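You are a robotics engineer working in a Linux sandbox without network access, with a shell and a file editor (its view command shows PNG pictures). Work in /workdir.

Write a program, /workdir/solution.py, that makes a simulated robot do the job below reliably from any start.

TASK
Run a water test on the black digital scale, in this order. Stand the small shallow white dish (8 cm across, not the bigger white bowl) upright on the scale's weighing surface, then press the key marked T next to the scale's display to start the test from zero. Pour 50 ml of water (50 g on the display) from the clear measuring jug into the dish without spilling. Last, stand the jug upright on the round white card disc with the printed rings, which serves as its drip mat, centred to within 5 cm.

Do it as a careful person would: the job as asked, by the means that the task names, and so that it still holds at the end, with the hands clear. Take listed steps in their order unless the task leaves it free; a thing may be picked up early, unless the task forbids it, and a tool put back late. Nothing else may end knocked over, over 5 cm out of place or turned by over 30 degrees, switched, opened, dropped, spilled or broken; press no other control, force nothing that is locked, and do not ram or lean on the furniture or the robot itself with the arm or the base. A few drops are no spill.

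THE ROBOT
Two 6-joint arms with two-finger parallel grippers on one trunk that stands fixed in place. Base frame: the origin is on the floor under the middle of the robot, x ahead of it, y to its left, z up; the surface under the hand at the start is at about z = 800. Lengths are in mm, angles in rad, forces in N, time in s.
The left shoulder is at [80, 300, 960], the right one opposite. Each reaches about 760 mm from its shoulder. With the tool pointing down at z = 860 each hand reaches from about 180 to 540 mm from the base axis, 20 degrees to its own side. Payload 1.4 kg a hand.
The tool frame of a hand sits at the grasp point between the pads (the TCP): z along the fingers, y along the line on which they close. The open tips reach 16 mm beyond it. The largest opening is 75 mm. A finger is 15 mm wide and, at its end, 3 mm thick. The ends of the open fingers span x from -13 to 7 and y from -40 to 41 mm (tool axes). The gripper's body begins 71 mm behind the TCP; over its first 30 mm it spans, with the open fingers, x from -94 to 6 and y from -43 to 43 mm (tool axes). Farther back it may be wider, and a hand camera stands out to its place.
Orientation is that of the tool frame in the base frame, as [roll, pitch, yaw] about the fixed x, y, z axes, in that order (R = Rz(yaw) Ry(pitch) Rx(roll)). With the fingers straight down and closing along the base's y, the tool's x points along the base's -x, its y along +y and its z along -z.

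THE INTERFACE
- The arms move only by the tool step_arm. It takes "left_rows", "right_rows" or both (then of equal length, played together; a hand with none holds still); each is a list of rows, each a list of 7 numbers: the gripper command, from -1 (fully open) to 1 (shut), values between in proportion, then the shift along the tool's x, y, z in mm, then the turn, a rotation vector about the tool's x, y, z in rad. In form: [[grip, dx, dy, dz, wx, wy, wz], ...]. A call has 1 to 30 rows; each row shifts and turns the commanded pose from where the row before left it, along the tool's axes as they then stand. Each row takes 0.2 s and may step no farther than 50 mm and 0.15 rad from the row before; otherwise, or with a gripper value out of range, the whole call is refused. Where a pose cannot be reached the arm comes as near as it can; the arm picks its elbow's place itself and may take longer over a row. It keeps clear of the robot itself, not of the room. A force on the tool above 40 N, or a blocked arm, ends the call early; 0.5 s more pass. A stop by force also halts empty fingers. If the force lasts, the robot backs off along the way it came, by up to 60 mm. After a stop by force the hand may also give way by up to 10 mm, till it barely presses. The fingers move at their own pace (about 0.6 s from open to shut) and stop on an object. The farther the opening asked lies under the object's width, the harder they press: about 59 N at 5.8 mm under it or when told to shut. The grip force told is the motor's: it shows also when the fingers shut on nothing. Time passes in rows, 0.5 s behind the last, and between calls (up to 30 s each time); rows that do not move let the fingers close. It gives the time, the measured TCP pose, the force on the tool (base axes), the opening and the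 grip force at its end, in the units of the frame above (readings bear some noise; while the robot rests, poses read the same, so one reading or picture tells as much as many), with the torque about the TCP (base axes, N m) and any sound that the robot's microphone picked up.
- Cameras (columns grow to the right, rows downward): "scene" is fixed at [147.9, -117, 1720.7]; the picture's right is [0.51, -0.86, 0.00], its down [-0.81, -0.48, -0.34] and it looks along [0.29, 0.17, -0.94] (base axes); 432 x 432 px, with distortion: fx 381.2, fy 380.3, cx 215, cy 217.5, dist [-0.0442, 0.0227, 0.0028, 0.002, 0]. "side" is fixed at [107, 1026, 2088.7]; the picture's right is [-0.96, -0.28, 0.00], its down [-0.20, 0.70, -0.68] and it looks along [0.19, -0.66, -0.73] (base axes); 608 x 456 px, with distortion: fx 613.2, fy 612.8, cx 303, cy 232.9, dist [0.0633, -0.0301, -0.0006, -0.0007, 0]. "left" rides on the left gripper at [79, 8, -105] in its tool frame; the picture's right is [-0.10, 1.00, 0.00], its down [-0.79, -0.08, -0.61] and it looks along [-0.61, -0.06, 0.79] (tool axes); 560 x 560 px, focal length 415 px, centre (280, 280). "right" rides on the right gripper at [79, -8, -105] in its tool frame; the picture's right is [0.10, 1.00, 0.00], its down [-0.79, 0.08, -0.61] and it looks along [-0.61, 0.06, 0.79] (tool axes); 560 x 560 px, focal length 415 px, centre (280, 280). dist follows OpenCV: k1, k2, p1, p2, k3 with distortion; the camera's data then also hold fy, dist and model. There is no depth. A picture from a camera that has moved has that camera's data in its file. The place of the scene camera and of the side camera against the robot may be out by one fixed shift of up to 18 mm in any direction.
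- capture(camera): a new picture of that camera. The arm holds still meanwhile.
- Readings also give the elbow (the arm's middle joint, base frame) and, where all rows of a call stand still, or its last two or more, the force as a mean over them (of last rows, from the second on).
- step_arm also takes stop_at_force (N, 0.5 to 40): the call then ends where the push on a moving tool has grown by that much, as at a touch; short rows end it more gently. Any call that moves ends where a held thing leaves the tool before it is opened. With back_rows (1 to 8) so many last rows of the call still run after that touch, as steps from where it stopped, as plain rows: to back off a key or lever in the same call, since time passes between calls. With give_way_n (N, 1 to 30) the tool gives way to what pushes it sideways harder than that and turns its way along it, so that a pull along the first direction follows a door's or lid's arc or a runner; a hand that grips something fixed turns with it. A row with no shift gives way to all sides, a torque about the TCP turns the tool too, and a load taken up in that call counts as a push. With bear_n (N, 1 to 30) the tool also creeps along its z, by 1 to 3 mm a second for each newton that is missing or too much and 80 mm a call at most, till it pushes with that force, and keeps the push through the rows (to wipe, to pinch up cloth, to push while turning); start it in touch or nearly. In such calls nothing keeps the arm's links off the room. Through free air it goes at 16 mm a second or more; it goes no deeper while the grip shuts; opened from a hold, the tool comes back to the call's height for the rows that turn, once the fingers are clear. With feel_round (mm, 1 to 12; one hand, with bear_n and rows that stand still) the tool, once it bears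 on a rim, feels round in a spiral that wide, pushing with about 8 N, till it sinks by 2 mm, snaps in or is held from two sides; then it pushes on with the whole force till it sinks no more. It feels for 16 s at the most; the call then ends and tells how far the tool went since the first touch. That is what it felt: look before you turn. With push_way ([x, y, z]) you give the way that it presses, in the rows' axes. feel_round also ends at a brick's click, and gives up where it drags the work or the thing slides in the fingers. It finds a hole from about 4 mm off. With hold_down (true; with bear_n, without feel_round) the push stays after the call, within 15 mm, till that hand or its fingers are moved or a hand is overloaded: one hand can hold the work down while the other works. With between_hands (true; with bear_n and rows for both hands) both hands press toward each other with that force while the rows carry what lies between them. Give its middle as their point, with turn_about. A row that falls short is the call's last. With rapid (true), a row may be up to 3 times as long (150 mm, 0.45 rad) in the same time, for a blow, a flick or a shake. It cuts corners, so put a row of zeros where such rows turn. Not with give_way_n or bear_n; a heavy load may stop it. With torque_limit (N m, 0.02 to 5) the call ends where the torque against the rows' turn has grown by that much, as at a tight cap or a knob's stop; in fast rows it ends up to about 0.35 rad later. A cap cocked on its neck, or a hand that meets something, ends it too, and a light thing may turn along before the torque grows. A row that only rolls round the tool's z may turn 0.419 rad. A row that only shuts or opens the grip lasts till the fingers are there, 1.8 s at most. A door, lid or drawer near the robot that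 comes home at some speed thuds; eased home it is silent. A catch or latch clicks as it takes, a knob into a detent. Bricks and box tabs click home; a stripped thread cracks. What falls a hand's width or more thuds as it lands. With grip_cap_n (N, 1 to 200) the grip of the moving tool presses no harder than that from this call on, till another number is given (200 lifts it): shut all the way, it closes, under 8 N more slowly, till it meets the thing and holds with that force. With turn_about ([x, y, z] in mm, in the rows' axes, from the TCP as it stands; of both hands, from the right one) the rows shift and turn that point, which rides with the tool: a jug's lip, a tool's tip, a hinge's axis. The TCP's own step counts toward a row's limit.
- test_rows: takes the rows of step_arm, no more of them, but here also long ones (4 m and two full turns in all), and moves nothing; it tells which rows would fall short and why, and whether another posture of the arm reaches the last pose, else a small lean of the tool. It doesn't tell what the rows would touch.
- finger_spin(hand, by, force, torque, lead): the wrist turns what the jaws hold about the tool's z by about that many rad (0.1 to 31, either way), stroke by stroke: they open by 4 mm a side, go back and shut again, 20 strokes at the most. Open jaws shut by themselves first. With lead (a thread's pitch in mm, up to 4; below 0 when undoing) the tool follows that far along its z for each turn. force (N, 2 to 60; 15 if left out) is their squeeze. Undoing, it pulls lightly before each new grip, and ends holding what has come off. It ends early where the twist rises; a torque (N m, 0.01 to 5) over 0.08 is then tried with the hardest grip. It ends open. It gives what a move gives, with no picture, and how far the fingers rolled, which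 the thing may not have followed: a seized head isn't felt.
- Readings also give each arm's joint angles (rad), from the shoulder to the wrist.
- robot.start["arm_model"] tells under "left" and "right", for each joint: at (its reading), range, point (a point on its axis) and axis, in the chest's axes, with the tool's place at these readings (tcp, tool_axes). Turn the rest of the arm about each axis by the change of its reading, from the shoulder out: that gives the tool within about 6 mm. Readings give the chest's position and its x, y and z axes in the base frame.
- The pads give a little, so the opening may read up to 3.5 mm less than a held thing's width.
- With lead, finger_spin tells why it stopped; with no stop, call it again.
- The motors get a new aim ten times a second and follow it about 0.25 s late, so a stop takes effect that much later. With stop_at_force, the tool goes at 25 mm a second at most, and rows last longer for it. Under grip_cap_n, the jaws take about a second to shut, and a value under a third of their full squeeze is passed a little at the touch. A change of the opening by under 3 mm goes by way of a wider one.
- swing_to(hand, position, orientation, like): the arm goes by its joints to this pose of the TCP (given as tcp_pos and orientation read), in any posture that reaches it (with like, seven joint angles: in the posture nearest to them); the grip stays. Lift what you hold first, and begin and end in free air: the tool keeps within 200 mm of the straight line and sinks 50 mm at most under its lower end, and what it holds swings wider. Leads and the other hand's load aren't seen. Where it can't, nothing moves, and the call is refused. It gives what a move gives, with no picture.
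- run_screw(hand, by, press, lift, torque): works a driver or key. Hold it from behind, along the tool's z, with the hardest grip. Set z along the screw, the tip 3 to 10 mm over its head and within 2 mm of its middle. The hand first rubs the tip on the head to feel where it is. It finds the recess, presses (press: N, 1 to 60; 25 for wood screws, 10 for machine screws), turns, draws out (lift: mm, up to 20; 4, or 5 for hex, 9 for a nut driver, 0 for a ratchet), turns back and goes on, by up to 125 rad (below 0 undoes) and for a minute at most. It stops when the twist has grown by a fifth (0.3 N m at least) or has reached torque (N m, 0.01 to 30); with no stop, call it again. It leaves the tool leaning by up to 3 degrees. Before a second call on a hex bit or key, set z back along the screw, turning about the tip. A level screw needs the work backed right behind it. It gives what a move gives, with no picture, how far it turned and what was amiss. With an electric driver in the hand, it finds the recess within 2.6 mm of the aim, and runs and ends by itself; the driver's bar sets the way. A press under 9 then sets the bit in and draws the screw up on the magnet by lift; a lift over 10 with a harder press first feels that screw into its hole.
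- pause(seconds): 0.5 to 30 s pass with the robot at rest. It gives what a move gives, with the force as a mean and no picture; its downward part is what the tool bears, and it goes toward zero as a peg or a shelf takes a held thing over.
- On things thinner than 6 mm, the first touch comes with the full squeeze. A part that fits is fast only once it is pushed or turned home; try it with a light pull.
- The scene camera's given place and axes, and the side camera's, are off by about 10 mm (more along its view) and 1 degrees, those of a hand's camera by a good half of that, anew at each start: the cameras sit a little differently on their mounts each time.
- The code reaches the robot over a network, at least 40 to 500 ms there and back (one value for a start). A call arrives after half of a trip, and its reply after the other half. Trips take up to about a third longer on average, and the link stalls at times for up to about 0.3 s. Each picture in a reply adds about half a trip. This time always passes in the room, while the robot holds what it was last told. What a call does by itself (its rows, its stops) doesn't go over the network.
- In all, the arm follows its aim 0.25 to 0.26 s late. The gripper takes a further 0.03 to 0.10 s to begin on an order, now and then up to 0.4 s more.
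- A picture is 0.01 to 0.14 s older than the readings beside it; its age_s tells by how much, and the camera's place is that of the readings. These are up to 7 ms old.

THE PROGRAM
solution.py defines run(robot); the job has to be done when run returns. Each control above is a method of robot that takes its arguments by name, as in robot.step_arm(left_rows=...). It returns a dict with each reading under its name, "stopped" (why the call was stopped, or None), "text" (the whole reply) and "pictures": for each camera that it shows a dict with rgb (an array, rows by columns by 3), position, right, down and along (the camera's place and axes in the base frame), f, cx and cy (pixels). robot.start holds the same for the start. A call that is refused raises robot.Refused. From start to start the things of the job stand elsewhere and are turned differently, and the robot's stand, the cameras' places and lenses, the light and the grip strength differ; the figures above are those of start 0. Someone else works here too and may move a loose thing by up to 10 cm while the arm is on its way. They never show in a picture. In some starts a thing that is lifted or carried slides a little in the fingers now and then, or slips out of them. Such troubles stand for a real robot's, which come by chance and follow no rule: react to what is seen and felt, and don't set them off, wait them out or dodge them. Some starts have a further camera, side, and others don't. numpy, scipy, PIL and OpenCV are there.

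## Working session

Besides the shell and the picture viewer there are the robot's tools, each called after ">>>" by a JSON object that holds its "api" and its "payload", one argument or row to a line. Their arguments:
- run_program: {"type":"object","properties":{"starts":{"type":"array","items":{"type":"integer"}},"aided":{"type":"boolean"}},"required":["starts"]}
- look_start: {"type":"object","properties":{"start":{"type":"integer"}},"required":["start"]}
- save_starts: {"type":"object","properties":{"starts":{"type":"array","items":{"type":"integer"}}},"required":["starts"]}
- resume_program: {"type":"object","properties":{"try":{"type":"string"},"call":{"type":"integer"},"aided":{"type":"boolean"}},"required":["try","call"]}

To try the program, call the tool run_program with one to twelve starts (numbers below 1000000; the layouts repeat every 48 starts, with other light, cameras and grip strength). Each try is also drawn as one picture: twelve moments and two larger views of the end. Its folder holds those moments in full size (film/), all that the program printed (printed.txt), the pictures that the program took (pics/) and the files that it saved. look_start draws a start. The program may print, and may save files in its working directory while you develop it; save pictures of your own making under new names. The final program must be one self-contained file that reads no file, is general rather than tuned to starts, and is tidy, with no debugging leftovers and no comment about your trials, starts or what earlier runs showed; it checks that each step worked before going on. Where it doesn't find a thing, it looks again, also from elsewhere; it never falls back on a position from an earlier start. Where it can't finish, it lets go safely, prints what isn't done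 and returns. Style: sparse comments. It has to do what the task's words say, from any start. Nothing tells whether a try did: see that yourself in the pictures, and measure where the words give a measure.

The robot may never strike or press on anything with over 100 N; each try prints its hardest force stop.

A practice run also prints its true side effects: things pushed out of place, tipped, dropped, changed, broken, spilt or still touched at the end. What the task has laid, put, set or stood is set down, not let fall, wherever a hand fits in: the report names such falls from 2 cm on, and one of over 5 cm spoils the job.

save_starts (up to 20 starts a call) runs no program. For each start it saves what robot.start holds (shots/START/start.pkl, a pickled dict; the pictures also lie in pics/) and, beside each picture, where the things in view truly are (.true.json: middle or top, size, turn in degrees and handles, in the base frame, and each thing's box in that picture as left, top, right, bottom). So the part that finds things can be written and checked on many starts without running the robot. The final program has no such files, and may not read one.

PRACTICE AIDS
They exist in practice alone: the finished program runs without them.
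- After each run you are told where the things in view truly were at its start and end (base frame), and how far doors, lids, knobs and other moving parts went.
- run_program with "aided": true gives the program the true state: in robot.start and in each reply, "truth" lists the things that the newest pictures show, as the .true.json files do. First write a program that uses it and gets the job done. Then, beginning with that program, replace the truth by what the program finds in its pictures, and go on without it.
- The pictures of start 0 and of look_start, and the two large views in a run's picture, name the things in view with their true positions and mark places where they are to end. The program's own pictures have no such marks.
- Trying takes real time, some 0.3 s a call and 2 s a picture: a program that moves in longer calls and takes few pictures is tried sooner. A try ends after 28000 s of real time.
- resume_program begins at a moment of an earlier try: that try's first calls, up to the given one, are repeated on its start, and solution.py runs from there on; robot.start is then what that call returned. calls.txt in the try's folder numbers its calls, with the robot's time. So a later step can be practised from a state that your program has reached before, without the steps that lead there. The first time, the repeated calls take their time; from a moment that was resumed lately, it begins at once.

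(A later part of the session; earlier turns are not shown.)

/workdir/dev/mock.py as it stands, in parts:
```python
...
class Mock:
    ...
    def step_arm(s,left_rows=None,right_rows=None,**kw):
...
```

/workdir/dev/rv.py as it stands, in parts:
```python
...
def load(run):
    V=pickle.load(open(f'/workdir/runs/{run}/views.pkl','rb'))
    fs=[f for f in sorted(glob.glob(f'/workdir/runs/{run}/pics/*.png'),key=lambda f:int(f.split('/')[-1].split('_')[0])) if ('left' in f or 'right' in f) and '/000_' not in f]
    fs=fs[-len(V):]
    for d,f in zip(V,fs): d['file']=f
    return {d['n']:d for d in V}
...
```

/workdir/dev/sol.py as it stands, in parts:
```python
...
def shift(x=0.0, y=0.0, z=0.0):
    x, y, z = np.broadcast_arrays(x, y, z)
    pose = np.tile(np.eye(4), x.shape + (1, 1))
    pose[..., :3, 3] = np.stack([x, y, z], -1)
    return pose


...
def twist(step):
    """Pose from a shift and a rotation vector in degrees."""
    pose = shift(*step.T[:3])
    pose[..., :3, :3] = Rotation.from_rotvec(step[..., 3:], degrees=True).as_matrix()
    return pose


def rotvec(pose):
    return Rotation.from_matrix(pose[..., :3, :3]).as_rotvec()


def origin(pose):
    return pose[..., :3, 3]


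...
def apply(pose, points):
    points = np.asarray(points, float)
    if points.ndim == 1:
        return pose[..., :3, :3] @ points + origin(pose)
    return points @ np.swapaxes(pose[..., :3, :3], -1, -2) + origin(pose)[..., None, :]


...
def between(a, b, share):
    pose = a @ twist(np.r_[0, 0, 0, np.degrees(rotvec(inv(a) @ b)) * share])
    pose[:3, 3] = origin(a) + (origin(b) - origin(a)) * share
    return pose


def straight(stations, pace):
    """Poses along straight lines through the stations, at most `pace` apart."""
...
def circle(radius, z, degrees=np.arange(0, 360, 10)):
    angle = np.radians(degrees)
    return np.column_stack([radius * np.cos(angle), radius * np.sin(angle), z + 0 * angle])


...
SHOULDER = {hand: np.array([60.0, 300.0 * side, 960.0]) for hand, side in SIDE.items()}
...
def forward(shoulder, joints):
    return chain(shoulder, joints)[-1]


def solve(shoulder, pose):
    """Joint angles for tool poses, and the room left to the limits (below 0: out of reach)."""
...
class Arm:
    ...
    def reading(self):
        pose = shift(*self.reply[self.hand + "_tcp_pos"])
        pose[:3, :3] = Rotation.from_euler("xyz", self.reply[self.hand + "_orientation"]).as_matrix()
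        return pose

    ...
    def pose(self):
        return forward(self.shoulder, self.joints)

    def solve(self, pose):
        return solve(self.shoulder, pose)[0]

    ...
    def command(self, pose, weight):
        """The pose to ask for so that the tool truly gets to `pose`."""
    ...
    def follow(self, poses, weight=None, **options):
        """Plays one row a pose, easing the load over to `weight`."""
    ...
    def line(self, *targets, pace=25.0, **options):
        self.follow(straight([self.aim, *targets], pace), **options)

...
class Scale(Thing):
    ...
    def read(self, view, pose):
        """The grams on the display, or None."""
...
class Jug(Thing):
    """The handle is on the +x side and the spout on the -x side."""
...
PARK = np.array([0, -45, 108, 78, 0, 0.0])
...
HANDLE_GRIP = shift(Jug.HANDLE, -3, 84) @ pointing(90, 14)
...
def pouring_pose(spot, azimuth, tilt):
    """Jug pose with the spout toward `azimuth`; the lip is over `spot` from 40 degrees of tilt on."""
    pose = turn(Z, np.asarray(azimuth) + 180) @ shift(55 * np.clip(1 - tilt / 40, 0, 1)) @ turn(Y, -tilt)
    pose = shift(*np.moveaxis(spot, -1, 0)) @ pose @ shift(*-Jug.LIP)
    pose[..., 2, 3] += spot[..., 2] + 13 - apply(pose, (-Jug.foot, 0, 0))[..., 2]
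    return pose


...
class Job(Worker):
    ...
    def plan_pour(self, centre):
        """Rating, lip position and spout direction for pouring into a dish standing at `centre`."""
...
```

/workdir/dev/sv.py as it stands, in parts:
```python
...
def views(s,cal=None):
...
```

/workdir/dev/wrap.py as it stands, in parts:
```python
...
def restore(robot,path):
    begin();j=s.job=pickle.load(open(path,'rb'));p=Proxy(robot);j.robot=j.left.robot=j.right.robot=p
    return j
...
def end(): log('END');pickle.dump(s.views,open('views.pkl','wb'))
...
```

```bash
cd /workdir; cat > dev/exp2.py <<'EOF'
import sol,numpy as np,time,pickle
from sol import *
import wrap as W
def run(robot):
    j=W.restore(robot,'/workdir/runs/024_start13/snap171.pkl');arm=j.right
    arm.reply=j.robot.start;j.left.reply=j.robot.start
    arm.sent=arm.reading()
    V=pickle.load(open('/workdir/runs/024_start13/views.pkl','rb'))[-1]
    j.jug.pose=V['poses']['jug'];j.dish.pose=V['poses']['dish']
    arm.aim=j.jug.pose@HANDLE_GRIP;arm.held=j.jug;arm.grip=HANDLE_GRIP;arm.opening=0;arm.weight=6.;arm.weight_at=apply(inv(arm.grip),Jug.weight_at)
    arm.wanted=arm.solve(arm.aim)-arm.offset;arm.sent=arm.command(arm.aim,6.)
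    j.left.aim=forward(j.left.shoulder,PARK)
    arm.line(shift(z=170)@arm.aim,pace=12)
    a=arm.aim
    _,spot,az=j.plan_pour(origin(j.dish.pose))
    b=shift(z=140)@pouring_pose(spot,az,0)@arm.grip
    rng=np.random.default_rng(1);D=[];u=0.25;off=np.zeros(3);du=0.03
    for k in range(420):
        if k%3==0:
            d=rng.normal(size=3);d/=norm(d);d*=rng.choice([0,2,5,10]);d-=off*0.05
            n=int(rng.choice([1,1,2,4]))
            du=rng.choice([0,0,0.02,-0.015])
        off=off+d*1.0;u=np.clip(u+du,0.25,1)
        if k%140==139: u=0.3
        p=shift(*off)@between(a,b,u)
        pre=dict(sent=arm.sent,read=arm.reading(),F=arm.reply['right_force'],aim=arm.aim,t=arm.reply['clock'])
        P=[between(arm.aim,p,(i+1)/n) for i in range(n)] if k%140!=139 else straight([arm.aim,p],13)
        stop=None
        try: arm.follow(P)
        except Failure as x: stop=str(x)
        D.append(dict(pre=pre,sent=arm.sent,read=arm.reading(),F=arm.reply['right_force'],T=arm.reply['right_ft_torque'],stop=stop,n=len(P),t=arm.reply['clock'],want=arm.command(p,6.) if stop else arm.sent))
        if stop:
            if 'blocked' not in stop: break
            arm.sent=between(np.eye(4),p@inv(pre['aim']),0.8)@pre['read'];arm.aim=arm.pose
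    pickle.dump(D,open('D.pkl','wb'));W.end()
EOF
```

```text
(no output)
```

>>> {"api": "resume_program", "payload": {
  "try": "024_start13",
  "call": 257,
  "aided": false
}}

```text
start 13: the program ran to its end; ended at 926 s after 421 calls; force stops 0; side effects: jug is still touched; picture: runs/031_start13/film.png
truly, at the start (base frame, mm): dip dish middle [464.0, 293.0, 815.0], turned 136.0 degrees; kitchen scale pan top [708.0, 90.0, 818.0], turned -90.0 degrees; kitchen scale tare button middle [604.0, 35.0, 819.0], slid to -0.0 (shut 0.0, open 2.0); measuring jug middle [579.0, -193.0, 872.0], turned 82.0 degrees; braiding disc middle [705.0, -295.0, 801.0], turned -120.0 degrees; spray bottle middle [455.0, 575.0, 935.0], turned -180.0 degrees; spray bottle trigger middle [492.0, 575.0, 1025.0], turned to -0.0 degrees (shut 0.0, open 20.0); sponge middle [565.0, 575.0, 816.0]; steel bench block middle [695.0, -520.0, 810.0], turned -85.0 degrees; chasing hammer middle [423.0, -747.0, 812.0], turned 88.0 degrees; order card middle [535.0, -685.0, 800.0], turned -87.0 degrees; copper blank middle [765.0, -525.0, 801.0], turned -90.0 degrees; rubber stamp middle [690.0, -630.0, 839.0], turned -10.0 degrees; silver bangle middle [695.0, 480.0, 804.0], turned -90.0 degrees
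truly, at the end (base frame, mm): dip dish middle [705.0, 85.0, 833.0], turned 129.0 degrees; kitchen scale pan top [708.0, 90.0, 818.0], turned -90.0 degrees; kitchen scale tare button middle [604.0, 35.0, 819.0], slid to -0.0 (shut 0.0, open 2.0); measuring jug middle [614.0, -128.0, 1036.0], turned -45.0 degrees; braiding disc middle [705.0, -295.0, 801.0], turned -120.0 degrees; crimp bead packet middle [845.0, -96.0, 802.0], turned -90.0 degrees; eye pin bag middle [868.0, -158.0, 801.0], turned -90.0 degrees; bead bowl middle [845.0, -360.0, 826.0], turned -90.0 degrees; cord hank middle [907.0, -149.0, 807.0], turned -90.0 degrees; green zip bag middle [912.0, -159.0, 807.0], turned -90.0 degrees; crimp tube packet middle [853.0, -18.0, 804.0], turned -90.0 degrees; kitchen scale middle [690.0, 90.0, 809.0], turned -90.0 degrees; large zip bag middle [939.0, -207.0, 804.0], turned -90.0 degrees; glitter yarn hank middle [941.0, -181.0, 803.0], turned -90.0 degrees; twine hank middle [944.0, -215.0, 803.0], turned -90.0 degrees; spray bottle trigger middle [492.0, 575.0, 1025.0], turned to -0.0 degrees (shut 0.0, open 20.0)
truly, parts that move: kitchen scale tare button slides from 0 (shut) to 2 (open) mm: -0 at the start, -0 to -0 on the way, -0 at the end; spray bottle trigger turns from 0 (shut) to 20 (open) degrees: -0 at the start, -0 to -0 on the way, -0 at the end; dark bracelet last link turns from 0 (shut) to 100 (open) degrees: -0 at the start, -0 to -0 on the way, -0 at the end; earring hook turns from 0 (shut) to 80 (open) degrees: 0 at the start, 0 to 0 on the way, 0 at the end; dark bracelet tenth link turns from 0 (shut) to 100 (open) degrees: -0 at the start, -0 to -0 on the way, -0 at the end
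```

```bash
cd /workdir/dev; cat > t.py <<'EOF'
import pickle,numpy as np
from sol import *
np.set_printoptions(suppress=True,precision=1,linewidth=200)
D=pickle.load(open('/workdir/runs/031_start13/D.pkl','rb'))
print(sum(bool(d['stop']) for d in D),len(D))
import matplotlib;matplotlib.use('Agg');import matplotlib.pyplot as P
f,A=P.subplots(2,2,figsize=(13,9));A=A.ravel()
S=SHOULDER['right']
for k,d in enumerate(D):
    if d['stop']:
        lag=origin(d['pre']['sent'])-origin(d['pre']['read']);F=d['pre']['F'];dq=solve(S,d['pre']['sent'])[0]-solve(S,d['pre']['read'])[0]
        if not D[k-1]['stop']: print(k,d['n'],d['stop'][11:17],'lag %.0f'%norm(lag),'F',F,'dq',dq,'step',origin(d['want'])-origin(d['pre']['sent']),'dt %.1f'%(d['t']-d['pre']['t']))
    else:
        lag=origin(d['sent'])-origin(d['read']);F=d['F'];dq=solve(S,d['sent'])[0]-solve(S,d['read'])[0]
    c='r' if d['stop'] else 'b'
    A[0].plot(norm(F),norm(lag),c+'.');A[1].plot(k,norm(lag),c+'.');A[2].plot(dq[1],dq[3],c+'.');A[3].plot(F[0],norm(lag),c+'.')
P.tight_layout();P.savefig('m.png',dpi=70)
EOF
python3 t.py | head -50
```

```text
131 420Traceback (most recent call last):
  File "/workdir/dev/t.py", line 6, in <module>
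    import matplotlib;matplotlib.use('Agg');import matplotlib.pyplot as P
    ^^^^^^^^^^^^^^^^^
ModuleNotFoundError: No module named 'matplotlib'
```

```bash
cd /workdir/dev; cat > plt.py <<'EOF'
import numpy as np,cv2
def scatter(panels,path='/workdir/dev/m.png',w=520,h=400,cols=2):
    ims=[]
    for title,x,y,c in panels:
        im=np.full((h,w,3),255,np.uint8);x=np.array(x,float);y=np.array(y,float)
        x0,x1,y0,y1=x.min(),x.max()+1e-9,y.min(),y.max()+1e-9
        for t in np.linspace(0,1,6):
            cv2.line(im,(int(45+t*(w-60)),20),(int(45+t*(w-60)),h-25),(225,)*3);cv2.line(im,(45,int(h-25-t*(h-45))),(w-15,int(h-25-t*(h-45))),(225,)*3)
            cv2.putText(im,'%.1f'%(x0+t*(x1-x0)),(int(25+t*(w-70)),h-8),0,.4,(0,0,0));cv2.putText(im,'%.1f'%(y0+t*(y1-y0)),(2,int(h-22-t*(h-45))),0,.4,(0,0,0))
        for a,b,k in zip(x,y,c): cv2.circle(im,(int(45+(a-x0)/(x1-x0)*(w-60)),int(h-25-(b-y0)/(y1-y0)*(h-45))),2,[(255,0,0),(0,0,255),(0,160,0),(0,0,0)][int(k)],-1)
        cv2.putText(im,title,(50,14),0,.5,(0,0,0));ims.append(im)
    while len(ims)%cols: ims.append(ims[0]*0+255)
    cv2.imwrite(path,np.vstack([np.hstack(ims[i:i+cols]) for i in range(0,len(ims),cols)]))
EOF
cat > t.py <<'EOF'
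import pickle,numpy as np,plt
from sol import *
np.set_printoptions(suppress=True,precision=1,linewidth=200)
D=pickle.load(open('/workdir/runs/031_start13/D.pkl','rb'))
S=SHOULDER['right'];R=[]
for k,d in enumerate(D):
    if d['stop']:
        if D[k-1]['stop']: continue
        lag=origin(d['pre']['sent'])-origin(d['pre']['read']);F=d['pre']['F'];dq=solve(S,d['pre']['sent'])[0]-solve(S,d['pre']['read'])[0]
        print(k,d['n'],d['stop'][11:17],'lag %.0f'%norm(lag),'F',F,'dq',dq,'step',origin(d['want'])-origin(d['pre']['sent']),'dt %.1f'%(d['t']-d['pre']['t']))
    else:
        lag=origin(d['sent'])-origin(d['read']);F=d['F'];dq=solve(S,d['sent'])[0]-solve(S,d['read'])[0]
    R.append([k,norm(lag),norm(F),F[0],dq[1],dq[3],bool(d['stop'])])
R=np.array(R)
plt.scatter([('lag vs |F|',R[:,2],R[:,1],R[:,6]),('lag vs k',R[:,0],R[:,1],R[:,6]),('dq4 vs dq2',R[:,4],R[:,5],R[:,6]),('lag vs Fx',R[:,3],R[:,1],R[:,6])])
EOF
python3 t.py | head -36
```

```text
22 1 rm was lag 73 F [8.8, -0.4, -5.3] dq [-0.3 -4.  -2.  -3.9 -1.6  3.6] step [-0.8  3.6  0.9] dt 1.3
27 2 rm was lag 75 F [7.5, 2.1, -4.4] dq [-0.5 -4.4 -1.5 -4.4 -2.6  2.1] step [-2.8  3.5 -7.7] dt 1.5
42 2 rm was lag 69 F [7.3, -0.3, -4.9] dq [ 0.3 -3.3 -2.  -4.6 -1.   3.3] step [-6.1 -0.  -4. ] dt 1.5
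80 4 rm was lag 74 F [10.2, 0.1, -4.4] dq [ 0.1 -3.3 -2.  -5.3 -1.3  3.3] step [-0.2 -0.2  2.7] dt 1.8
83 1 rm was lag 80 F [14.8, -0.1, -3.9] dq [ 0.2 -3.7 -2.2 -5.2 -2.1  3.1] step [-5.8  0.9  3.3] dt 1.2
93 4 rm was lag 69 F [10.9, -0.3, -3.6] dq [ 0.2 -3.4 -1.4 -5.4 -0.9  3.4] step [0.9 1.8 1.6] dt 1.9
103 4 rm was lag 70 F [9.7, 0.3, -4.8] dq [ 0.2 -4.4 -1.7 -2.  -1.3  1.8] step [0.3 2.4 2. ] dt 1.9
117 2 rm was lag 64 F [-8.0, -1.0, -8.1] dq [ 0.2 -2.5 -1.5 -6.2 -1.2  2.5] step [ -8.7 -12.5   3.3] dt 1.5
148 1 rm was lag 60 F [-1.5, -1.0, -6.2] dq [ 0.5 -1.4 -7.3  3.4 -0.5  0.5] step [2.3 5.3 1.2] dt 1.3
173 2 rm was lag 61 F [9.8, 0.9, -3.0] dq [ 0.4 -2.8 -1.3 -5.3 -0.8  2.7] step [-1.3  1.   0.8] dt 1.6
246 4 rm was lag 78 F [-1.7, -0.7, -10.6] dq [ 0.1 -3.5 -3.5 -3.7 -1.4  3.2] step [ 0.  -0.6  1.2] dt 1.9
260 1 rm was lag 69 F [-6.3, -1.3, -9.8] dq [ 0.3 -4.2 -1.1 -3.8 -0.2  2. ] step [-1.5  4.4  3.9] dt 1.2
264 2 rm was lag 55 F [-13.9, -0.2, -9.6] dq [-0.3 -1.5 -3.1 -3.7 -2.2  2.3] step [-4.   6.3  8.3] dt 1.4
276 1 rm was lag 75 F [9.2, 1.8, -4.0] dq [-0.3 -4.  -1.8 -4.4 -2.1  2.3] step [0.4 2.7 3. ] dt 1.2
318 4 rm was lag 83 F [8.5, 1.5, -4.1] dq [ 0.  -4.2 -2.3 -4.9 -1.9  2.7] step [2.4 2.5 3.9] dt 1.9
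324 4 rm was lag 63 F [9.9, 1.0, -4.5] dq [ 0.2 -4.4  0.3 -4.6 -1.2  2. ] step [-1.1  4.6 14.1] dt 1.9
328 4 rm was lag 70 F [-5.7, -0.7, -11.5] dq [ 0.1 -2.8 -2.9 -4.2 -1.2  1.9] step [-5.9  1.4 -2.7] dt 1.9
335 2 rm was lag 71 F [10.1, 1.8, -2.3] dq [ 0.2 -4.4 -2.  -1.9 -0.8  1. ] step [ 1.7 -0.6 -4.8] dt 1.4
358 4 rm was lag 73 F [-8.9, -1.5, -11.0] dq [  1.4  -0.1 -10.4   4.    0.8   0.5] step [  5.3 -14.6   3.4] dt 1.9
363 1 rm was lag 21 F [-17.3, -4.3, -13.3] dq [-0.1 -3.6  7.5 -9.9 -1.7  1.7] step [-5.  -5.3  3.8] dt 1.2
367 1 rm was lag 95 F [11.0, 1.6, -3.4] dq [ 0.3 -4.7 -1.8 -6.7 -0.2  3.1] step [-8.3  2.7  3.8] dt 1.3
398 4 rm was lag 88 F [-6.8, 0.4, -10.6] dq [ 0.8 -1.3 -9.7  2.2 -0.2  0.8] step [ 0.  -7.  -3.3] dt 1.9
401 1 rm was lag 79 F [10.5, 0.9, -5.2] dq [ 0.4 -3.8 -1.4 -6.7 -1.7  3.2] step [-8.7 -1.4 -3.5] dt 1.3
```

View /workdir/dev/m.png

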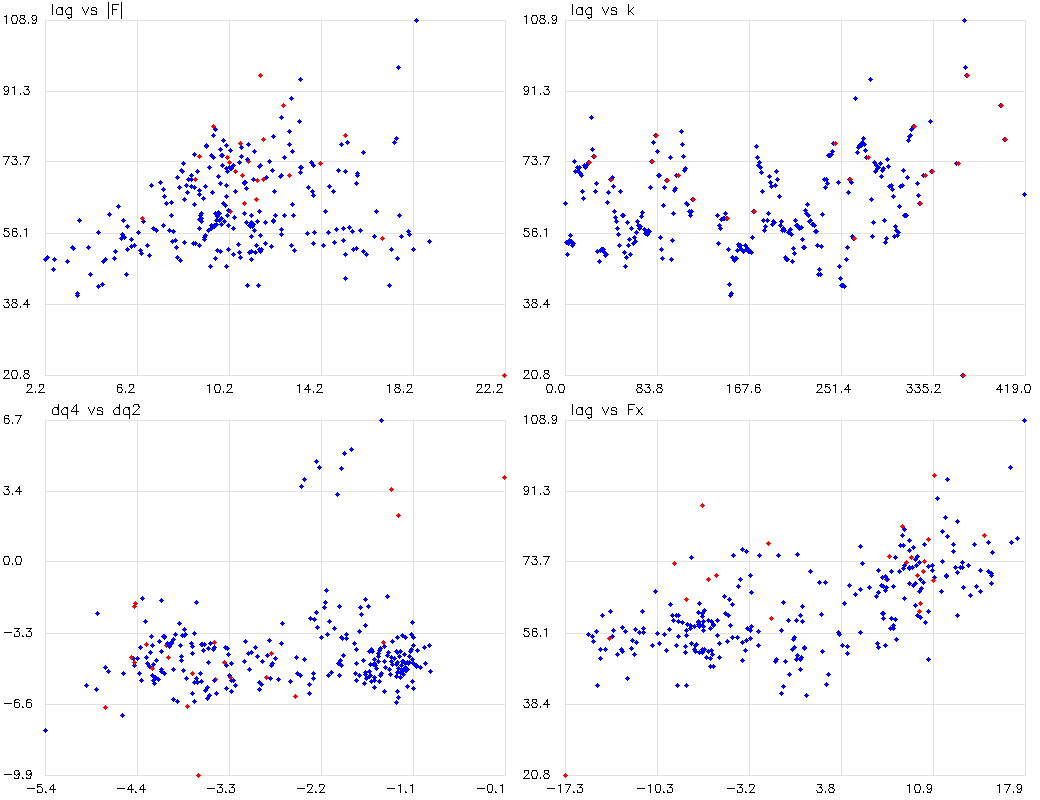

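```bash
cd /workdir; cat > dev/exp2.py <<'EOF'
import sol,numpy as np,time,pickle
from sol import *
import wrap as W
def run(robot):
    j=W.restore(robot,'/workdir/runs/024_start13/snap171.pkl');arm=j.right
    arm.reply=j.robot.start;j.left.reply=j.robot.start
    arm.sent=arm.reading()
    V=pickle.load(open('/workdir/runs/024_start13/views.pkl','rb'))[-1]
    j.jug.pose=V['poses']['jug'];j.dish.pose=V['poses']['dish']
    arm.aim=j.jug.pose@HANDLE_GRIP;arm.held=j.jug;arm.grip=HANDLE_GRIP;arm.opening=0;arm.weight=6.;arm.weight_at=apply(inv(arm.grip),Jug.weight_at)
    arm.wanted=arm.solve(arm.aim)-arm.offset;arm.sent=arm.command(arm.aim,6.)
    j.left.aim=forward(j.left.shoulder,PARK)
    arm.line(shift(z=170)@arm.aim,pace=12)
    a=arm.aim;S=SHOULDER['right']
    _,spot,az=j.plan_pour(origin(j.dish.pose))
    b=shift(z=140)@pouring_pose(spot,az,0)@arm.grip
    D=[]
    def to(P):
        rows=[]
        for p in P:
            s=inv(arm.sent)@p;rows.append([1,*origin(s).tolist(),*rotvec(s).tolist()]);arm.sent=p
        arm.reply=j.robot.step_arm(right_rows=rows);return arm.reply['stopped']
    def rec(tag): D.append(dict(tag=tag,sent=arm.sent,read=arm.reading(),F=arm.reply['right_force'],T=arm.reply['right_ft_torque'],stop=arm.reply['stopped']))
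    try:
        for u,out in ((0.35,0),(0.6,0),(1,0),(1,55),(1,-90)):
            p=shift(out)@between(a,b,u);q=solve(S,arm.command(p,6.))[0]
            for s in ((1,1,1),(1,1,0),(1,0,1),(0,1,1)):
                d=np.array([0,*s,0,0])*[0,1,1,2,0,0]
                top=forward(S,q-[0,2.5,2.5,4,0,0])
                arm.reply=j.robot.swing_to(hand='right',position=origin(top).tolist(),orientation=Rotation.from_matrix(top[:3,:3]).as_euler('xyz').tolist())
                arm.sent=top;rec(('swing',u,out,s))
                if arm.reply['stopped']:
                    low=forward(S,q+[0,1,1,2,0,0])
                    arm.reply=j.robot.swing_to(hand='right',position=origin(low).tolist(),orientation=Rotation.from_matrix(low[:3,:3]).as_euler('xyz').tolist())
                    arm.sent=low;rec(('swing2',u,out,s))
                    if arm.reply['stopped']: continue
                q0=q+[0,2,2,4,0,0]
                to(straight([arm.sent,forward(S,q0)],15));rec(('down',u,out,s))
                if arm.reply['stopped']: continue
                for k in range(1,26):
                    to([forward(S,q0-d*0.17*k)]);rec(('up',u,out,s))
                    if arm.reply['stopped']: break
    finally: pickle.dump(D,open('D.pkl','wb'));W.end()
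EOF
```

```text
(no output)
```

>>> {"api": "resume_program", "payload": {
  "try": "024_start13",
  "call": 257,
  "aided": false
}}

```text
start 13: the program crashed; ended at 555 s after 135 calls; force stops 0; side effects: jug is still touched; picture: runs/032_start13/film.png
truly, at the start (base frame, mm): dip dish middle [464.0, 293.0, 815.0], turned 136.0 degrees; kitchen scale pan top [708.0, 90.0, 818.0], turned -90.0 degrees; kitchen scale tare button middle [604.0, 35.0, 819.0], slid to -0.0 (shut 0.0, open 2.0); measuring jug middle [579.0, -193.0, 872.0], turned 82.0 degrees; braiding disc middle [705.0, -295.0, 801.0], turned -120.0 degrees; spray bottle middle [455.0, 575.0, 935.0], turned -180.0 degrees; spray bottle trigger middle [492.0, 575.0, 1025.0], turned to -0.0 degrees (shut 0.0, open 20.0); sponge middle [565.0, 575.0, 816.0]; steel bench block middle [695.0, -520.0, 810.0], turned -85.0 degrees; chasing hammer middle [423.0, -747.0, 812.0], turned 88.0 degrees; order card middle [535.0, -685.0, 800.0], turned -87.0 degrees; copper blank middle [765.0, -525.0, 801.0], turned -90.0 degrees; rubber stamp middle [690.0, -630.0, 839.0], turned -10.0 degrees; silver bangle middle [695.0, 480.0, 804.0], turned -90.0 degrees
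truly, at the end (base frame, mm): dip dish middle [705.0, 85.0, 833.0], turned 129.0 degrees; kitchen scale pan top [708.0, 90.0, 818.0], turned -90.0 degrees; kitchen scale tare button middle [604.0, 35.0, 819.0], slid to -0.0 (shut 0.0, open 2.0); measuring jug middle [681.0, -59.0, 929.0], turned -77.0 degrees; braiding disc middle [705.0, -295.0, 801.0], turned -120.0 degrees; crimp bead packet middle [845.0, -96.0, 802.0], turned -90.0 degrees; eye pin bag middle [868.0, -158.0, 801.0], turned -90.0 degrees; drop earring middle [870.0, -70.0, 806.0], turned -90.0 degrees; toggle bar middle [881.0, -101.0, 802.0], turned -90.0 degrees; crimp tube packet middle [853.0, -18.0, 804.0], turned -90.0 degrees; dark bracelet last link middle [895.0, -117.0, 802.0], turned to -0.0 degrees (shut 0.0, open 100.0); earring hook middle [892.0, -78.0, 801.0], turned to 0.0 degrees (shut 0.0, open 80.0); cord hank middle [907.0, -149.0, 807.0], turned -90.0 degrees; dark bracelet tenth link middle [902.0, -96.0, 801.0], turned to -0.0 degrees (shut 0.0, open 100.0); green zip bag middle [912.0, -159.0, 807.0], turned -90.0 degrees; kitchen scale middle [690.0, 90.0, 809.0], turned -90.0 degrees
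truly, parts that move: kitchen scale tare button slides from 0 (shut) to 2 (open) mm: -0 at the start, -0 to -0 on the way, -0 at the end; spray bottle trigger turns from 0 (shut) to 20 (open) degrees: -0 at the start, -0 to -0 on the way, -0 at the end; dark bracelet last link turns from 0 (shut) to 100 (open) degrees: -0 at the start, -0 to -0 on the way, -0 at the end; earring hook turns from 0 (shut) to 80 (open) degrees: 0 at the start, 0 to 0 on the way, 0 at the end; dark bracelet tenth link turns from 0 (shut) to 100 (open) degrees: -0 at the start, -0 to -0 on the way, -0 at the end
Traceback (most recent call last):
  File "/workdir/dev/exp2.py", line 30, in run
    arm.reply=j.robot.swing_to(hand='right',position=origin(top).tolist(),orientation=Rotation.from_matrix(top[:3,:3]).as_euler('xyz').tolist())
              ~~~~~~~~~~~~~~~~^^^^^^^^^^^^^^^^^^^^^^^^^^^^^^^^^^^^^^^^^^^^^^^^^^^^^^^^^^^^^^^^^^^^^^^^^^^^^^^^^^^^^^^^^^^^^^^^^^^^^^^^^^^^^^^^^^
  File "/workdir/dev/wrap.py", line 19, in f
    r=getattr(p.r,n)(**k);s.n+=1;p.take(r)
Refused: it found no way there; nothing moved
```

```bash
cd /workdir/dev; cat > t.py <<'EOF'
import pickle,numpy as np,plt,glob
from sol import *
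np.set_printoptions(suppress=True,precision=1,linewidth=200)
D=pickle.load(open(sorted(glob.glob('/workdir/runs/*/D.pkl'))[-1],'rb'))
S=SHOULDER['right']
def line(d):
    lag=origin(d['sent'])-origin(d['read']);q=solve(S,d['read'])[0];dq=solve(S,d['sent'])[0]-q
    return f"lag {norm(lag):.1f} rot {np.degrees(norm(rotvec(inv(d['sent'])@d['read']))):.1f} F {d['F']} dq {dq} q {q[1:5].round()}"
for k,d in enumerate(D):
    if d['tag'][0].startswith('swing'): print(d['tag'],'STOP '+d['stop'][:40] if d['stop'] else line(d))
    elif d['stop']: print('   BLOCK after',D[k-1]['tag'][0],line(D[k-1]))
    elif k+1==len(D) or D[k+1]['tag'][0]=='swing': print('   ok',line(d))
EOF
python3 t.py
```

```text
('swing', 0.35, 0, (1, 1, 1)) lag 57.0 rot 7.3 F [8.2, -0.6, -4.0] dq [ 0.  -3.  -1.1 -4.4 -1.   2.9] q [ 29.  72.  -9. -34.]
   BLOCK after up lag 72.0 rot 9.4 F [9.0, 1.3, -5.6] dq [ 0.  -3.4 -2.3 -4.9 -1.8  3.2] q [ 32.  76.  -6. -34.]
('swing', 0.35, 0, (1, 1, 0)) lag 76.0 rot 9.9 F [5.6, 1.3, -5.3] dq [ 0.  -3.2 -2.9 -5.  -1.8  2.9] q [ 30.  74.  -9. -34.]
   BLOCK after up lag 68.7 rot 9.0 F [2.7, 0.2, -7.5] dq [-0.  -3.2 -2.4 -4.4 -2.1  3. ] q [ 31.  75.  -1. -33.]
('swing', 0.35, 0, (1, 0, 1)) lag 79.0 rot 10.2 F [-0.4, 0.3, -9.4] dq [ 0.  -3.7 -2.5 -5.3 -1.4  3. ] q [ 30.  74.  -8. -34.]
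   ok lag 69.0 rot 8.9 F [12.4, 0.5, -4.6] dq [ 0.  -3.6 -1.6 -4.9 -1.3  3.1] q [ 30.  77.  -9. -34.]
('swing', 0.35, 0, (0, 1, 1)) lag 74.6 rot 9.6 F [-0.8, 0.4, -10.2] dq [-0.  -3.7 -2.  -5.3 -1.3  3.1] q [ 30.  73.  -8. -34.]
   ok lag 57.9 rot 8.5 F [-13.7, -0.7, -9.8] dq [ 0.1 -1.7 -2.3 -5.8 -1.7  3.2] q [ 33.  74.  -8. -34.]
('swing', 0.6, 0, (1, 1, 1)) lag 90.3 rot 12.2 F [-0.8, -0.8, -10.3] dq [ 0.1 -3.8 -2.6 -6.3 -0.5  3.2] q [ 33.  71. -12. -17.]
   BLOCK after up lag 56.5 rot 8.9 F [1.1, 0.3, -7.1] dq [ 0.1 -1.7 -1.8 -5.5 -1.5  3. ] q [ 35.  74.  -5. -16.]
('swing', 0.6, 0, (1, 1, 0)) lag 82.0 rot 11.8 F [-0.9, 0.6, -9.3] dq [-0.1 -3.1 -2.4 -6.8 -1.8  3.5] q [ 32.  71. -11. -15.]
   BLOCK after up lag 64.2 rot 9.6 F [-6.4, -0.9, -8.1] dq [-0.1 -2.2 -2.2 -5.6 -1.4  3. ] q [ 35.  74.  -4. -16.]
('swing', 0.6, 0, (1, 0, 1)) lag 86.0 rot 12.1 F [0.3, 0.8, -7.4] dq [-0.  -3.9 -1.6 -7.1 -1.3  3.5] q [ 33.  70. -11. -16.]
   BLOCK after up lag 65.7 rot 10.2 F [-5.9, -1.4, -7.5] dq [-0.1 -2.3 -1.8 -6.5 -1.4  3. ] q [ 35.  74.  -5. -16.]
('swing', 0.6, 0, (0, 1, 1)) lag 81.1 rot 11.5 F [1.2, 0.4, -5.8] dq [-0.  -2.8 -2.9 -6.2 -1.7  3.3] q [ 32.  71. -12. -15.]
   BLOCK after up lag 63.9 rot 10.1 F [-3.7, -0.3, -7.0] dq [-0.  -1.7 -2.4 -6.3 -1.6  3.1] q [ 35.  74.  -5. -16.]
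('swing', 1, 0, (1, 1, 1)) lag 72.0 rot 12.2 F [-13.5, -4.2, -10.2] dq [-0.2 -2.  -2.4 -6.7 -0.4  3.1] q [40. 54. -7. 12.]
   BLOCK after up lag 77.8 rot 13.5 F [-7.9, -2.7, -7.5] dq [-0.1 -2.1 -2.5 -7.9 -0.7  3. ] q [44. 59.  2. 13.]
('swing', 1, 0, (1, 1, 0)) lag 94.9 rot 14.9 F [0.3, -0.2, -6.1] dq [-0.1 -3.5 -2.5 -7.8 -0.8  3.4] q [41. 55. -6. 13.]
   BLOCK after swing lag 94.9 rot 14.9 F [0.3, -0.2, -6.1] dq [-0.1 -3.5 -2.5 -7.8 -0.8  3.4] q [41. 55. -6. 13.]
('swing', 1, 0, (1, 0, 1)) lag 96.1 rot 15.1 F [3.4, 0.9, -6.4] dq [ 0.  -3.3 -2.8 -7.9 -0.5  3.4] q [41. 55. -5. 13.]
   BLOCK after down lag 71.6 rot 12.5 F [-13.0, -4.4, -8.7] dq [-0.  -1.9 -2.4 -7.2 -0.5  3. ] q [44. 59.  2. 13.]
('swing', 1, 0, (0, 1, 1)) lag 96.3 rot 15.1 F [-0.3, -0.6, -7.0] dq [-0.1 -3.5 -2.6 -8.  -0.9  3.3] q [41. 55. -5. 13.]
   BLOCK after down lag 73.0 rot 12.7 F [-14.1, -4.6, -8.8] dq [-0.  -1.9 -2.7 -7.1 -0.5  3. ] q [44. 59.  2. 13.]
```

```bash
cd /workdir/dev; cat > t.py <<'EOF'
import pickle,numpy as np,plt,glob
from sol import *
np.set_printoptions(suppress=True,precision=1,linewidth=200)
D=pickle.load(open(sorted(glob.glob('/workdir/runs/*/D.pkl'))[-1],'rb'))
S=SHOULDER['right']
def m(d):
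    return norm(origin(d['sent'])-origin(d['read'])),np.degrees(norm(rotvec(inv(d['sent'])@d['read'])))
for k,d in enumerate(D):
    if d['tag'][0].startswith('swing'): print('\n',d['tag'][1:],end=': ')
    if d['stop']: print('BLOCK',end='')
    else:
        mv=norm(origin(d['read'])-origin(D[k-1]['read']));tr=np.degrees(norm(rotvec(inv(d['read'])@D[k-1]['read'])))
        print('%.0f/%.1f(%.1f,%.1f)'%(*m(d),mv,tr),end=' ')
EOF
python3 t.py
```

```text
 (0.35, 0, (1, 1, 1)): 57/7.3(161.0,41.6) 38/5.3(94.1,14.6) 43/6.1(1.5,0.2) 48/6.8(0.5,0.1) 50/7.2(1.9,0.2) 54/7.5(1.3,0.4) 55/7.6(3.0,0.6) 58/7.7(2.1,0.5) 61/8.2(1.0,0.2) 63/8.2(3.3,0.7) 62/7.9(4.9,0.9) 66/8.6(0.6,0.2) 68/8.9(3.3,0.4) 70/8.9(2.5,0.6) 71/9.2(2.8,0.4) 72/9.4(3.8,0.5) BLOCK
 (0.35, 0, (1, 1, 0)): 76/9.9(81.8,11.7) 39/5.7(75.8,12.4) 42/6.0(0.7,0.1) 45/6.2(0.4,0.1) 48/6.6(0.5,0.1) 50/6.8(1.0,0.1) 53/7.2(1.1,0.2) 56/7.6(2.2,0.1) 60/7.9(1.2,0.1) 61/8.0(1.6,0.2) 62/8.1(2.6,0.3) 64/8.4(0.9,0.1) 65/8.5(2.6,0.3) 67/8.6(1.2,0.3) 67/8.5(3.7,0.4) 67/8.6(3.0,0.3) 67/8.5(3.5,0.4) 67/8.6(3.1,0.3) 69/8.9(0.9,0.1) 69/8.8(3.6,0.4) 68/8.9(3.7,0.3) 69/9.0(2.4,0.3) BLOCK
 (0.35, 0, (1, 0, 1)): 79/10.2(74.4,13.5) 39/5.5(72.7,11.9) 43/6.0(1.2,0.1) 46/6.6(0.5,0.2) 49/6.8(1.6,0.4) 51/7.3(0.2,0.1) 53/7.4(1.7,0.4) 55/7.9(0.1,0.1) 57/7.8(1.7,0.6) 58/7.9(2.0,0.5) 61/8.2(1.3,0.1) 63/8.7(0.5,0.0) 63/8.5(3.0,0.7) 65/8.4(2.0,0.6) 64/8.3(3.7,0.7) 67/8.8(0.2,0.1) 68/8.9(2.4,0.4) 69/9.2(2.1,0.3) 67/8.8(5.5,1.0) 68/9.1(1.4,0.1) 65/8.5(6.7,1.2) 66/8.8(1.4,0.2) 69/9.3(0.6,0.1) 68/8.9(3.5,0.9) 70/9.2(1.6,0.2) 70/9.2(2.9,0.5) 69/8.9(4.3,0.9) 
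 (0.35, 0, (0, 1, 1)): 75/9.6(32.4,3.5) 38/5.5(76.4,12.5) 40/5.9(0.4,0.1) 43/6.3(0.6,0.2) 45/6.7(0.1,0.1) 47/7.0(1.2,0.2) 49/7.3(0.8,0.1) 49/7.0(2.9,0.8) 50/7.0(2.8,0.6) 49/7.0(3.7,0.4) 49/6.9(3.1,0.7) 51/7.4(1.1,0.2) 52/7.5(1.3,0.3) 51/7.5(4.0,0.5) 52/7.7(2.5,0.3) 54/8.2(1.1,0.2) 53/7.8(4.7,1.0) 52/7.4(3.4,0.9) 55/7.9(1.0,0.1) 54/7.6(3.7,0.8) 55/8.0(1.2,0.2) 54/7.8(3.6,0.7) 55/7.9(1.6,0.5) 55/7.9(3.1,0.5) 57/8.1(0.9,0.3) 57/8.3(2.3,0.3) 58/8.5(2.4,0.4) 
 (0.6, 0, (1, 1, 1)): 90/12.2(44.6,13.1) 52/8.1(82.5,12.7) 57/8.9(1.5,0.3) BLOCK
 (0.6, 0, (1, 1, 0)): 82/11.8(137.1,20.8) 50/8.1(88.3,13.3) 54/8.5(0.6,0.1) 58/8.9(1.1,0.1) 61/9.4(0.9,0.2) 64/9.6(0.8,0.2) BLOCK
 (0.6, 0, (1, 0, 1)): 86/12.1(131.4,20.5) 53/8.2(87.6,13.0) 58/9.2(2.6,0.6) 61/9.6(1.7,0.3) 64/10.0(0.5,0.0) 66/10.2(1.6,0.3) BLOCK
 (0.6, 0, (0, 1, 1)): 81/11.5(136.6,20.7) 54/8.5(92.8,13.9) 58/9.1(1.8,0.2) 60/9.7(0.4,0.1) 62/9.8(1.8,0.4) 64/10.3(1.0,0.1) 64/10.1(3.0,0.7) BLOCK
 (1, 0, (1, 1, 1)): 72/12.2(168.9,30.4) 69/12.1(119.8,17.0) 74/13.0(0.7,0.2) 78/13.5(0.6,0.1) BLOCK
 (1, 0, (1, 1, 0)): 95/14.9(153.8,24.9) BLOCK
 (1, 0, (1, 0, 1)): 96/15.1(151.6,24.4) 72/12.5(99.2,14.4) BLOCK
 (1, 0, (0, 1, 1)): 96/15.1(155.1,25.1) 73/12.7(100.6,14.6) BLOCK
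```

```bash
cd /workdir; python3 - <<'EOF'
s=open('/workdir/dev/exp2.py').read()
s=s[:s.index('    try:\n')]+'''    def swing(top):
        arm.reply=j.robot.swing_to(hand='right',position=origin(top).tolist(),orientation=Rotation.from_matrix(top[:3,:3]).as_euler('xyz').tolist())
        arm.sent=top
    try:
        for u in (0.6,0.9):
            top=arm.command(shift(z=25)@between(a,b,u),6.)
            swing(shift(z=-50)@top);swing(top)
            R=top[:3,:3].T;Z0=[1,0,0,0,0,0,0]
            def row(v=(0,0,0),w=(0,0,0)): return [1,*(R@v).tolist(),*(R@w).tolist()]
            for name,make,opt in [('tiny',lambda s:[row((0,0,.3*s))],{}),('zero',lambda s:[Z0],{}),('tiny+3z',lambda s:[row((0,0,.3*s))]+[Z0]*3,{}),
                ('y10',lambda s:[row((0,10*s,0))],{}),('y2',lambda s:[row((0,2*s,0))],{}),('rotz',lambda s:[row(w=(0,0,.04*s))],{}),('roty',lambda s:[row(w=(0,-.005*s,0))],{}),('rotx',lambda s:[row(w=(.02*s,0,0))],{}),
                ('rapid',lambda s:[row((0,0,.3*s),(0,-.002*s,0))],dict(rapid=True)),('force',lambda s:[row((0,0,.3*s),(0,-.002*s,0))],dict(stop_at_force=40)),('both',lambda s:[row((0,0,.3*s),(0,-.002*s,0))],{})]:
                swing(shift(z=-40)@top);swing(top);out='';sg=1
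                lag=norm(origin(top)-origin(arm.reading())),np.degrees(norm(rotvec(inv(top)@arm.reading())))
                for k in range(12):
                    arm.reply=j.robot.step_arm(right_rows=make(sg),**opt);sg=-sg
                    out+='X' if arm.reply['stopped'] else '.'
                    if arm.reply['stopped']: swing(top);sg=1
                W.log('RES',u,name,'%.0f %.1f'%lag,out)
    except Exception as x: W.log('RES',repr(x))
    finally: W.end()
'''
open('/workdir/dev/exp2.py','w').write(s)
EOF
```

```text
(no output)
```

>>> {"api": "resume_program", "payload": {
  "try": "024_start13",
  "call": 257,
  "aided": false
}}

```text
start 13: the program ran to its end; ended at 809 s after 405 calls; force stops 0; side effects: spilled 74 ml or g; jug was dropped, not set down; something was spilt; picture: runs/033_start13/film.png
truly, at the start (base frame, mm): dip dish middle [464.0, 293.0, 815.0], turned 136.0 degrees; kitchen scale pan top [708.0, 90.0, 818.0], turned -90.0 degrees; kitchen scale tare button middle [604.0, 35.0, 819.0], slid to -0.0 (shut 0.0, open 2.0); measuring jug middle [579.0, -193.0, 872.0], turned 82.0 degrees; braiding disc middle [705.0, -295.0, 801.0], turned -120.0 degrees; spray bottle middle [455.0, 575.0, 935.0], turned -180.0 degrees; spray bottle trigger middle [492.0, 575.0, 1025.0], turned to -0.0 degrees (shut 0.0, open 20.0); sponge middle [565.0, 575.0, 816.0]; steel bench block middle [695.0, -520.0, 810.0], turned -85.0 degrees; chasing hammer middle [423.0, -747.0, 812.0], turned 88.0 degrees; order card middle [535.0, -685.0, 800.0], turned -87.0 degrees; copper blank middle [765.0, -525.0, 801.0], turned -90.0 degrees; rubber stamp middle [690.0, -630.0, 839.0], turned -10.0 degrees; silver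 bangle middle [695.0, 480.0, 804.0], turned -90.0 degrees
truly, at the end (base frame, mm): dip dish middle [705.0, 85.0, 833.0], turned 129.0 degrees; kitchen scale pan top [708.0, 90.0, 818.0], turned -90.0 degrees; kitchen scale tare button middle [604.0, 35.0, 819.0], slid to -0.0 (shut 0.0, open 2.0); measuring jug middle [657.0, -107.0, 872.0], turned -51.0 degrees; braiding disc middle [705.0, -295.0, 801.0], turned -120.0 degrees; crimp bead packet middle [845.0, -96.0, 802.0], turned -90.0 degrees; spray bottle trigger middle [492.0, 575.0, 1025.0], turned to -0.0 degrees (shut 0.0, open 20.0); eye pin bag middle [868.0, -158.0, 801.0], turned -90.0 degrees; crimp tube packet middle [853.0, -18.0, 804.0], turned -90.0 degrees; cord hank middle [907.0, -149.0, 807.0], turned -90.0 degrees; spray bottle middle [455.0, 575.0, 935.0], turned -180.0 degrees; green zip bag middle [912.0, -159.0, 807.0], turned -90.0 degrees; kitchen scale middle [690.0, 90.0, 809.0], turned -90.0 degrees; glitter yarn hank middle [941.0, -181.0, 803.0], turned -90.0 degrees; large zip bag middle [939.0, -207.0, 804.0], turned -90.0 degrees; dark bracelet fifth link middle [926.0, -25.0, 803.0], turned to -0.0 degrees (shut 0.0, open 100.0)
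truly, parts that move: kitchen scale tare button slides from 0 (shut) to 2 (open) mm: -0 at the start, -0 to -0 on the way, -0 at the end; spray bottle trigger turns from 0 (shut) to 20 (open) degrees: -0 at the start, -0 to -0 on the way, -0 at the end; dark bracelet last link turns from 0 (shut) to 100 (open) degrees: -0 at the start, -0 to -0 on the way, -0 at the end; earring hook turns from 0 (shut) to 80 (open) degrees: 0 at the start, 0 to 0 on the way, 0 at the end; dark bracelet tenth link turns from 0 (shut) to 100 (open) degrees: -0 at the start, -0 to -0 on the way, -0 at the end; dark bracelet fifth link turns from 0 (shut) to 100 (open) degrees: -0 at the start, -0 to -0 on the way, -0 at the end
```

```bash
cd /workdir; grep RES runs/033_start13/log.txt
```

```text
 456.5 #29  RES 0.6 tiny 69 9.8 XXXXXXXXXXXX
 483.2 #55  RES 0.6 zero 72 10.0 XXXXXXXXXXXX
 515.8 #80  RES 0.6 tiny+3z 70 10.1 XXXXX.XXXXXX
 541.3 #105  RES 0.6 y10 74 10.4 .XXXXXXXXXXX
 567.9 #131  RES 0.6 y2 74 10.2 XXXXXXXXXXXX
 592.4 #155  RES 0.6 rotz 74 10.5 .XXXXXXXXXX.
 617.8 #180  RES 0.6 roty 75 10.2 X.XXXXXXXXXX
 644.4 #206  RES 0.6 rotx 74 10.5 XXXXXXXXXXXX
 656.1 #221  RES 0.6 rapid 64 8.9 X...........
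 667.0 #235  RES 0.6 force 4 0.5 ............
 677.9 #249  RES 0.6 both 4 0.5 ............
 691.0 #265  RES 0.9 tiny 11 1.5 ............
 701.9 #279  RES 0.9 zero 7 0.9 ............
 720.1 #293  RES 0.9 tiny+3z 6 1.0 ............
 731.1 #307  RES 0.9 y10 4 0.8 ............
 742.0 #321  RES 0.9 y2 6 0.9 ............
 753.3 #335  RES 0.9 rotz 5 0.9 ............
 764.7 #349  RES 0.9 roty 5 0.8 ............
 775.8 #363  RES 0.9 rotx 4 0.6 ............
 786.8 #377  RES 0.9 rapid 6 0.9 ............
 797.9 #391  RES 0.9 force 8 1.1 ............
 809.1 #405  RES 0.9 both 9 1.2 ............
```

```bash
cd /workdir/dev; cat > t.py <<'EOF'
import pickle,numpy as np,plt,glob
from sol import *
np.set_printoptions(suppress=True,precision=1,linewidth=200)
R=[]
def m(d): return norm(origin(d['sent'])-origin(d['read'])),np.degrees(norm(rotvec(inv(d['sent'])@d['read']))),norm(d['F']),norm(d['T'])
D=pickle.load(open('/workdir/runs/032_start13/D.pkl','rb'))
for k,d in enumerate(D):
    if d['stop'] or d['tag'][0]=='swing': continue
    R.append([*m(d),1 if k+1<len(D) and D[k+1]['stop'] else 0])
D=pickle.load(open('/workdir/runs/031_start13/D.pkl','rb'))
for k,d in enumerate(D):
    if not d['stop']: R.append([*m(d),3 if k<22 else 2])
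R=np.array(R);R=R[R[:,0]>35]
plt.scatter([('lag vs |F|',R[:,2],R[:,0],R[:,4]),('rot vs |T|',R[:,3],R[:,1],R[:,4]),('lag-4F vs rot',R[:,1],R[:,0]-4*R[:,2],R[:,4]),('rot vs F',R[:,2],R[:,1],R[:,4])])
EOF
python3 t.py
```

```text
(no output)
```

View /workdir/dev/m.png

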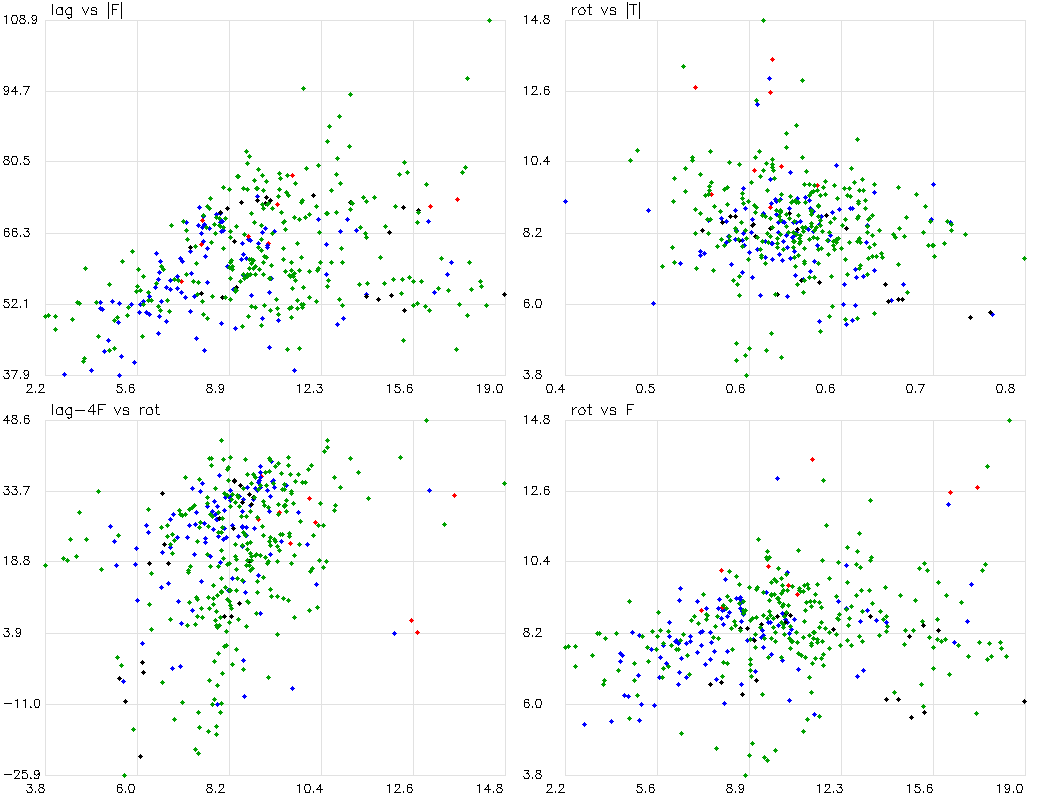

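```bash
cd /workdir; python3 - <<'EOF'
s=open('/workdir/dev/exp2.py').read()
s=s[:s.index('    try:\n')]+'''    try:
        top=arm.command(shift(z=25)@between(a,b,0.8),6.)
        R=top[:3,:3].T;Z0=[1,0,0,0,0,0,0]
        def row(v=(0,0,0),w=(0,0,0)): return [1,*(R@v).tolist(),*(R@w).tolist()]
        for name,opt in [('give',dict(give_way_n=30)),('rapid',dict(rapid=True)),('force',dict(stop_at_force=40)),('torque',dict(torque_limit=5)),('about',dict(turn_about=[0,0,10])),('plain',{})]:
            swing(shift(z=-40)@top);swing(top)
            W.log('RES',name,'start',origin(top)-origin(arm.reading()),arm.reply['right_force'],'%.1f'%np.degrees(norm(rotvec(inv(top)@arm.reading()))))
            for rows in ([row((0,0,.5),(0,-.002,0))],[Z0],[Z0]*4,[row((0,0,6))]*4,[row((0,10,0))]*2,[row((0,-10,0))]*2,[row(w=(.03,0,0))]*2,[row(w=(-.03,0,0))]*2,[row((0,0,-6))]*4):
                t=arm.reply['clock']
                try: arm.reply=j.robot.step_arm(right_rows=rows,**opt)
                except robot.Refused as x: W.log('RES refused',x);continue
                for r in rows: arm.sent=arm.sent@twist(np.r_[r[1:4],np.degrees(r[4:])])
                W.log('RES    dt %.1f'%(arm.reply['clock']-t),origin(arm.sent)-origin(arm.reading()),'%.1f'%np.degrees(norm(rotvec(inv(arm.sent)@arm.reading()))),arm.reply['right_force'],(arm.reply['stopped'] or '')[:60],'|'.join(l[:100] for l in arm.reply['text'].split('\\n') if ':' not in l[:28] and 'joints allow' not in l and 'stopped' not in l))
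                if arm.reply['stopped']: break
    except Exception as x: W.log('RES',repr(x))
    finally: W.end()
'''
open('/workdir/dev/exp2.py','w').write(s)
EOF
```

```text
(no output)
```

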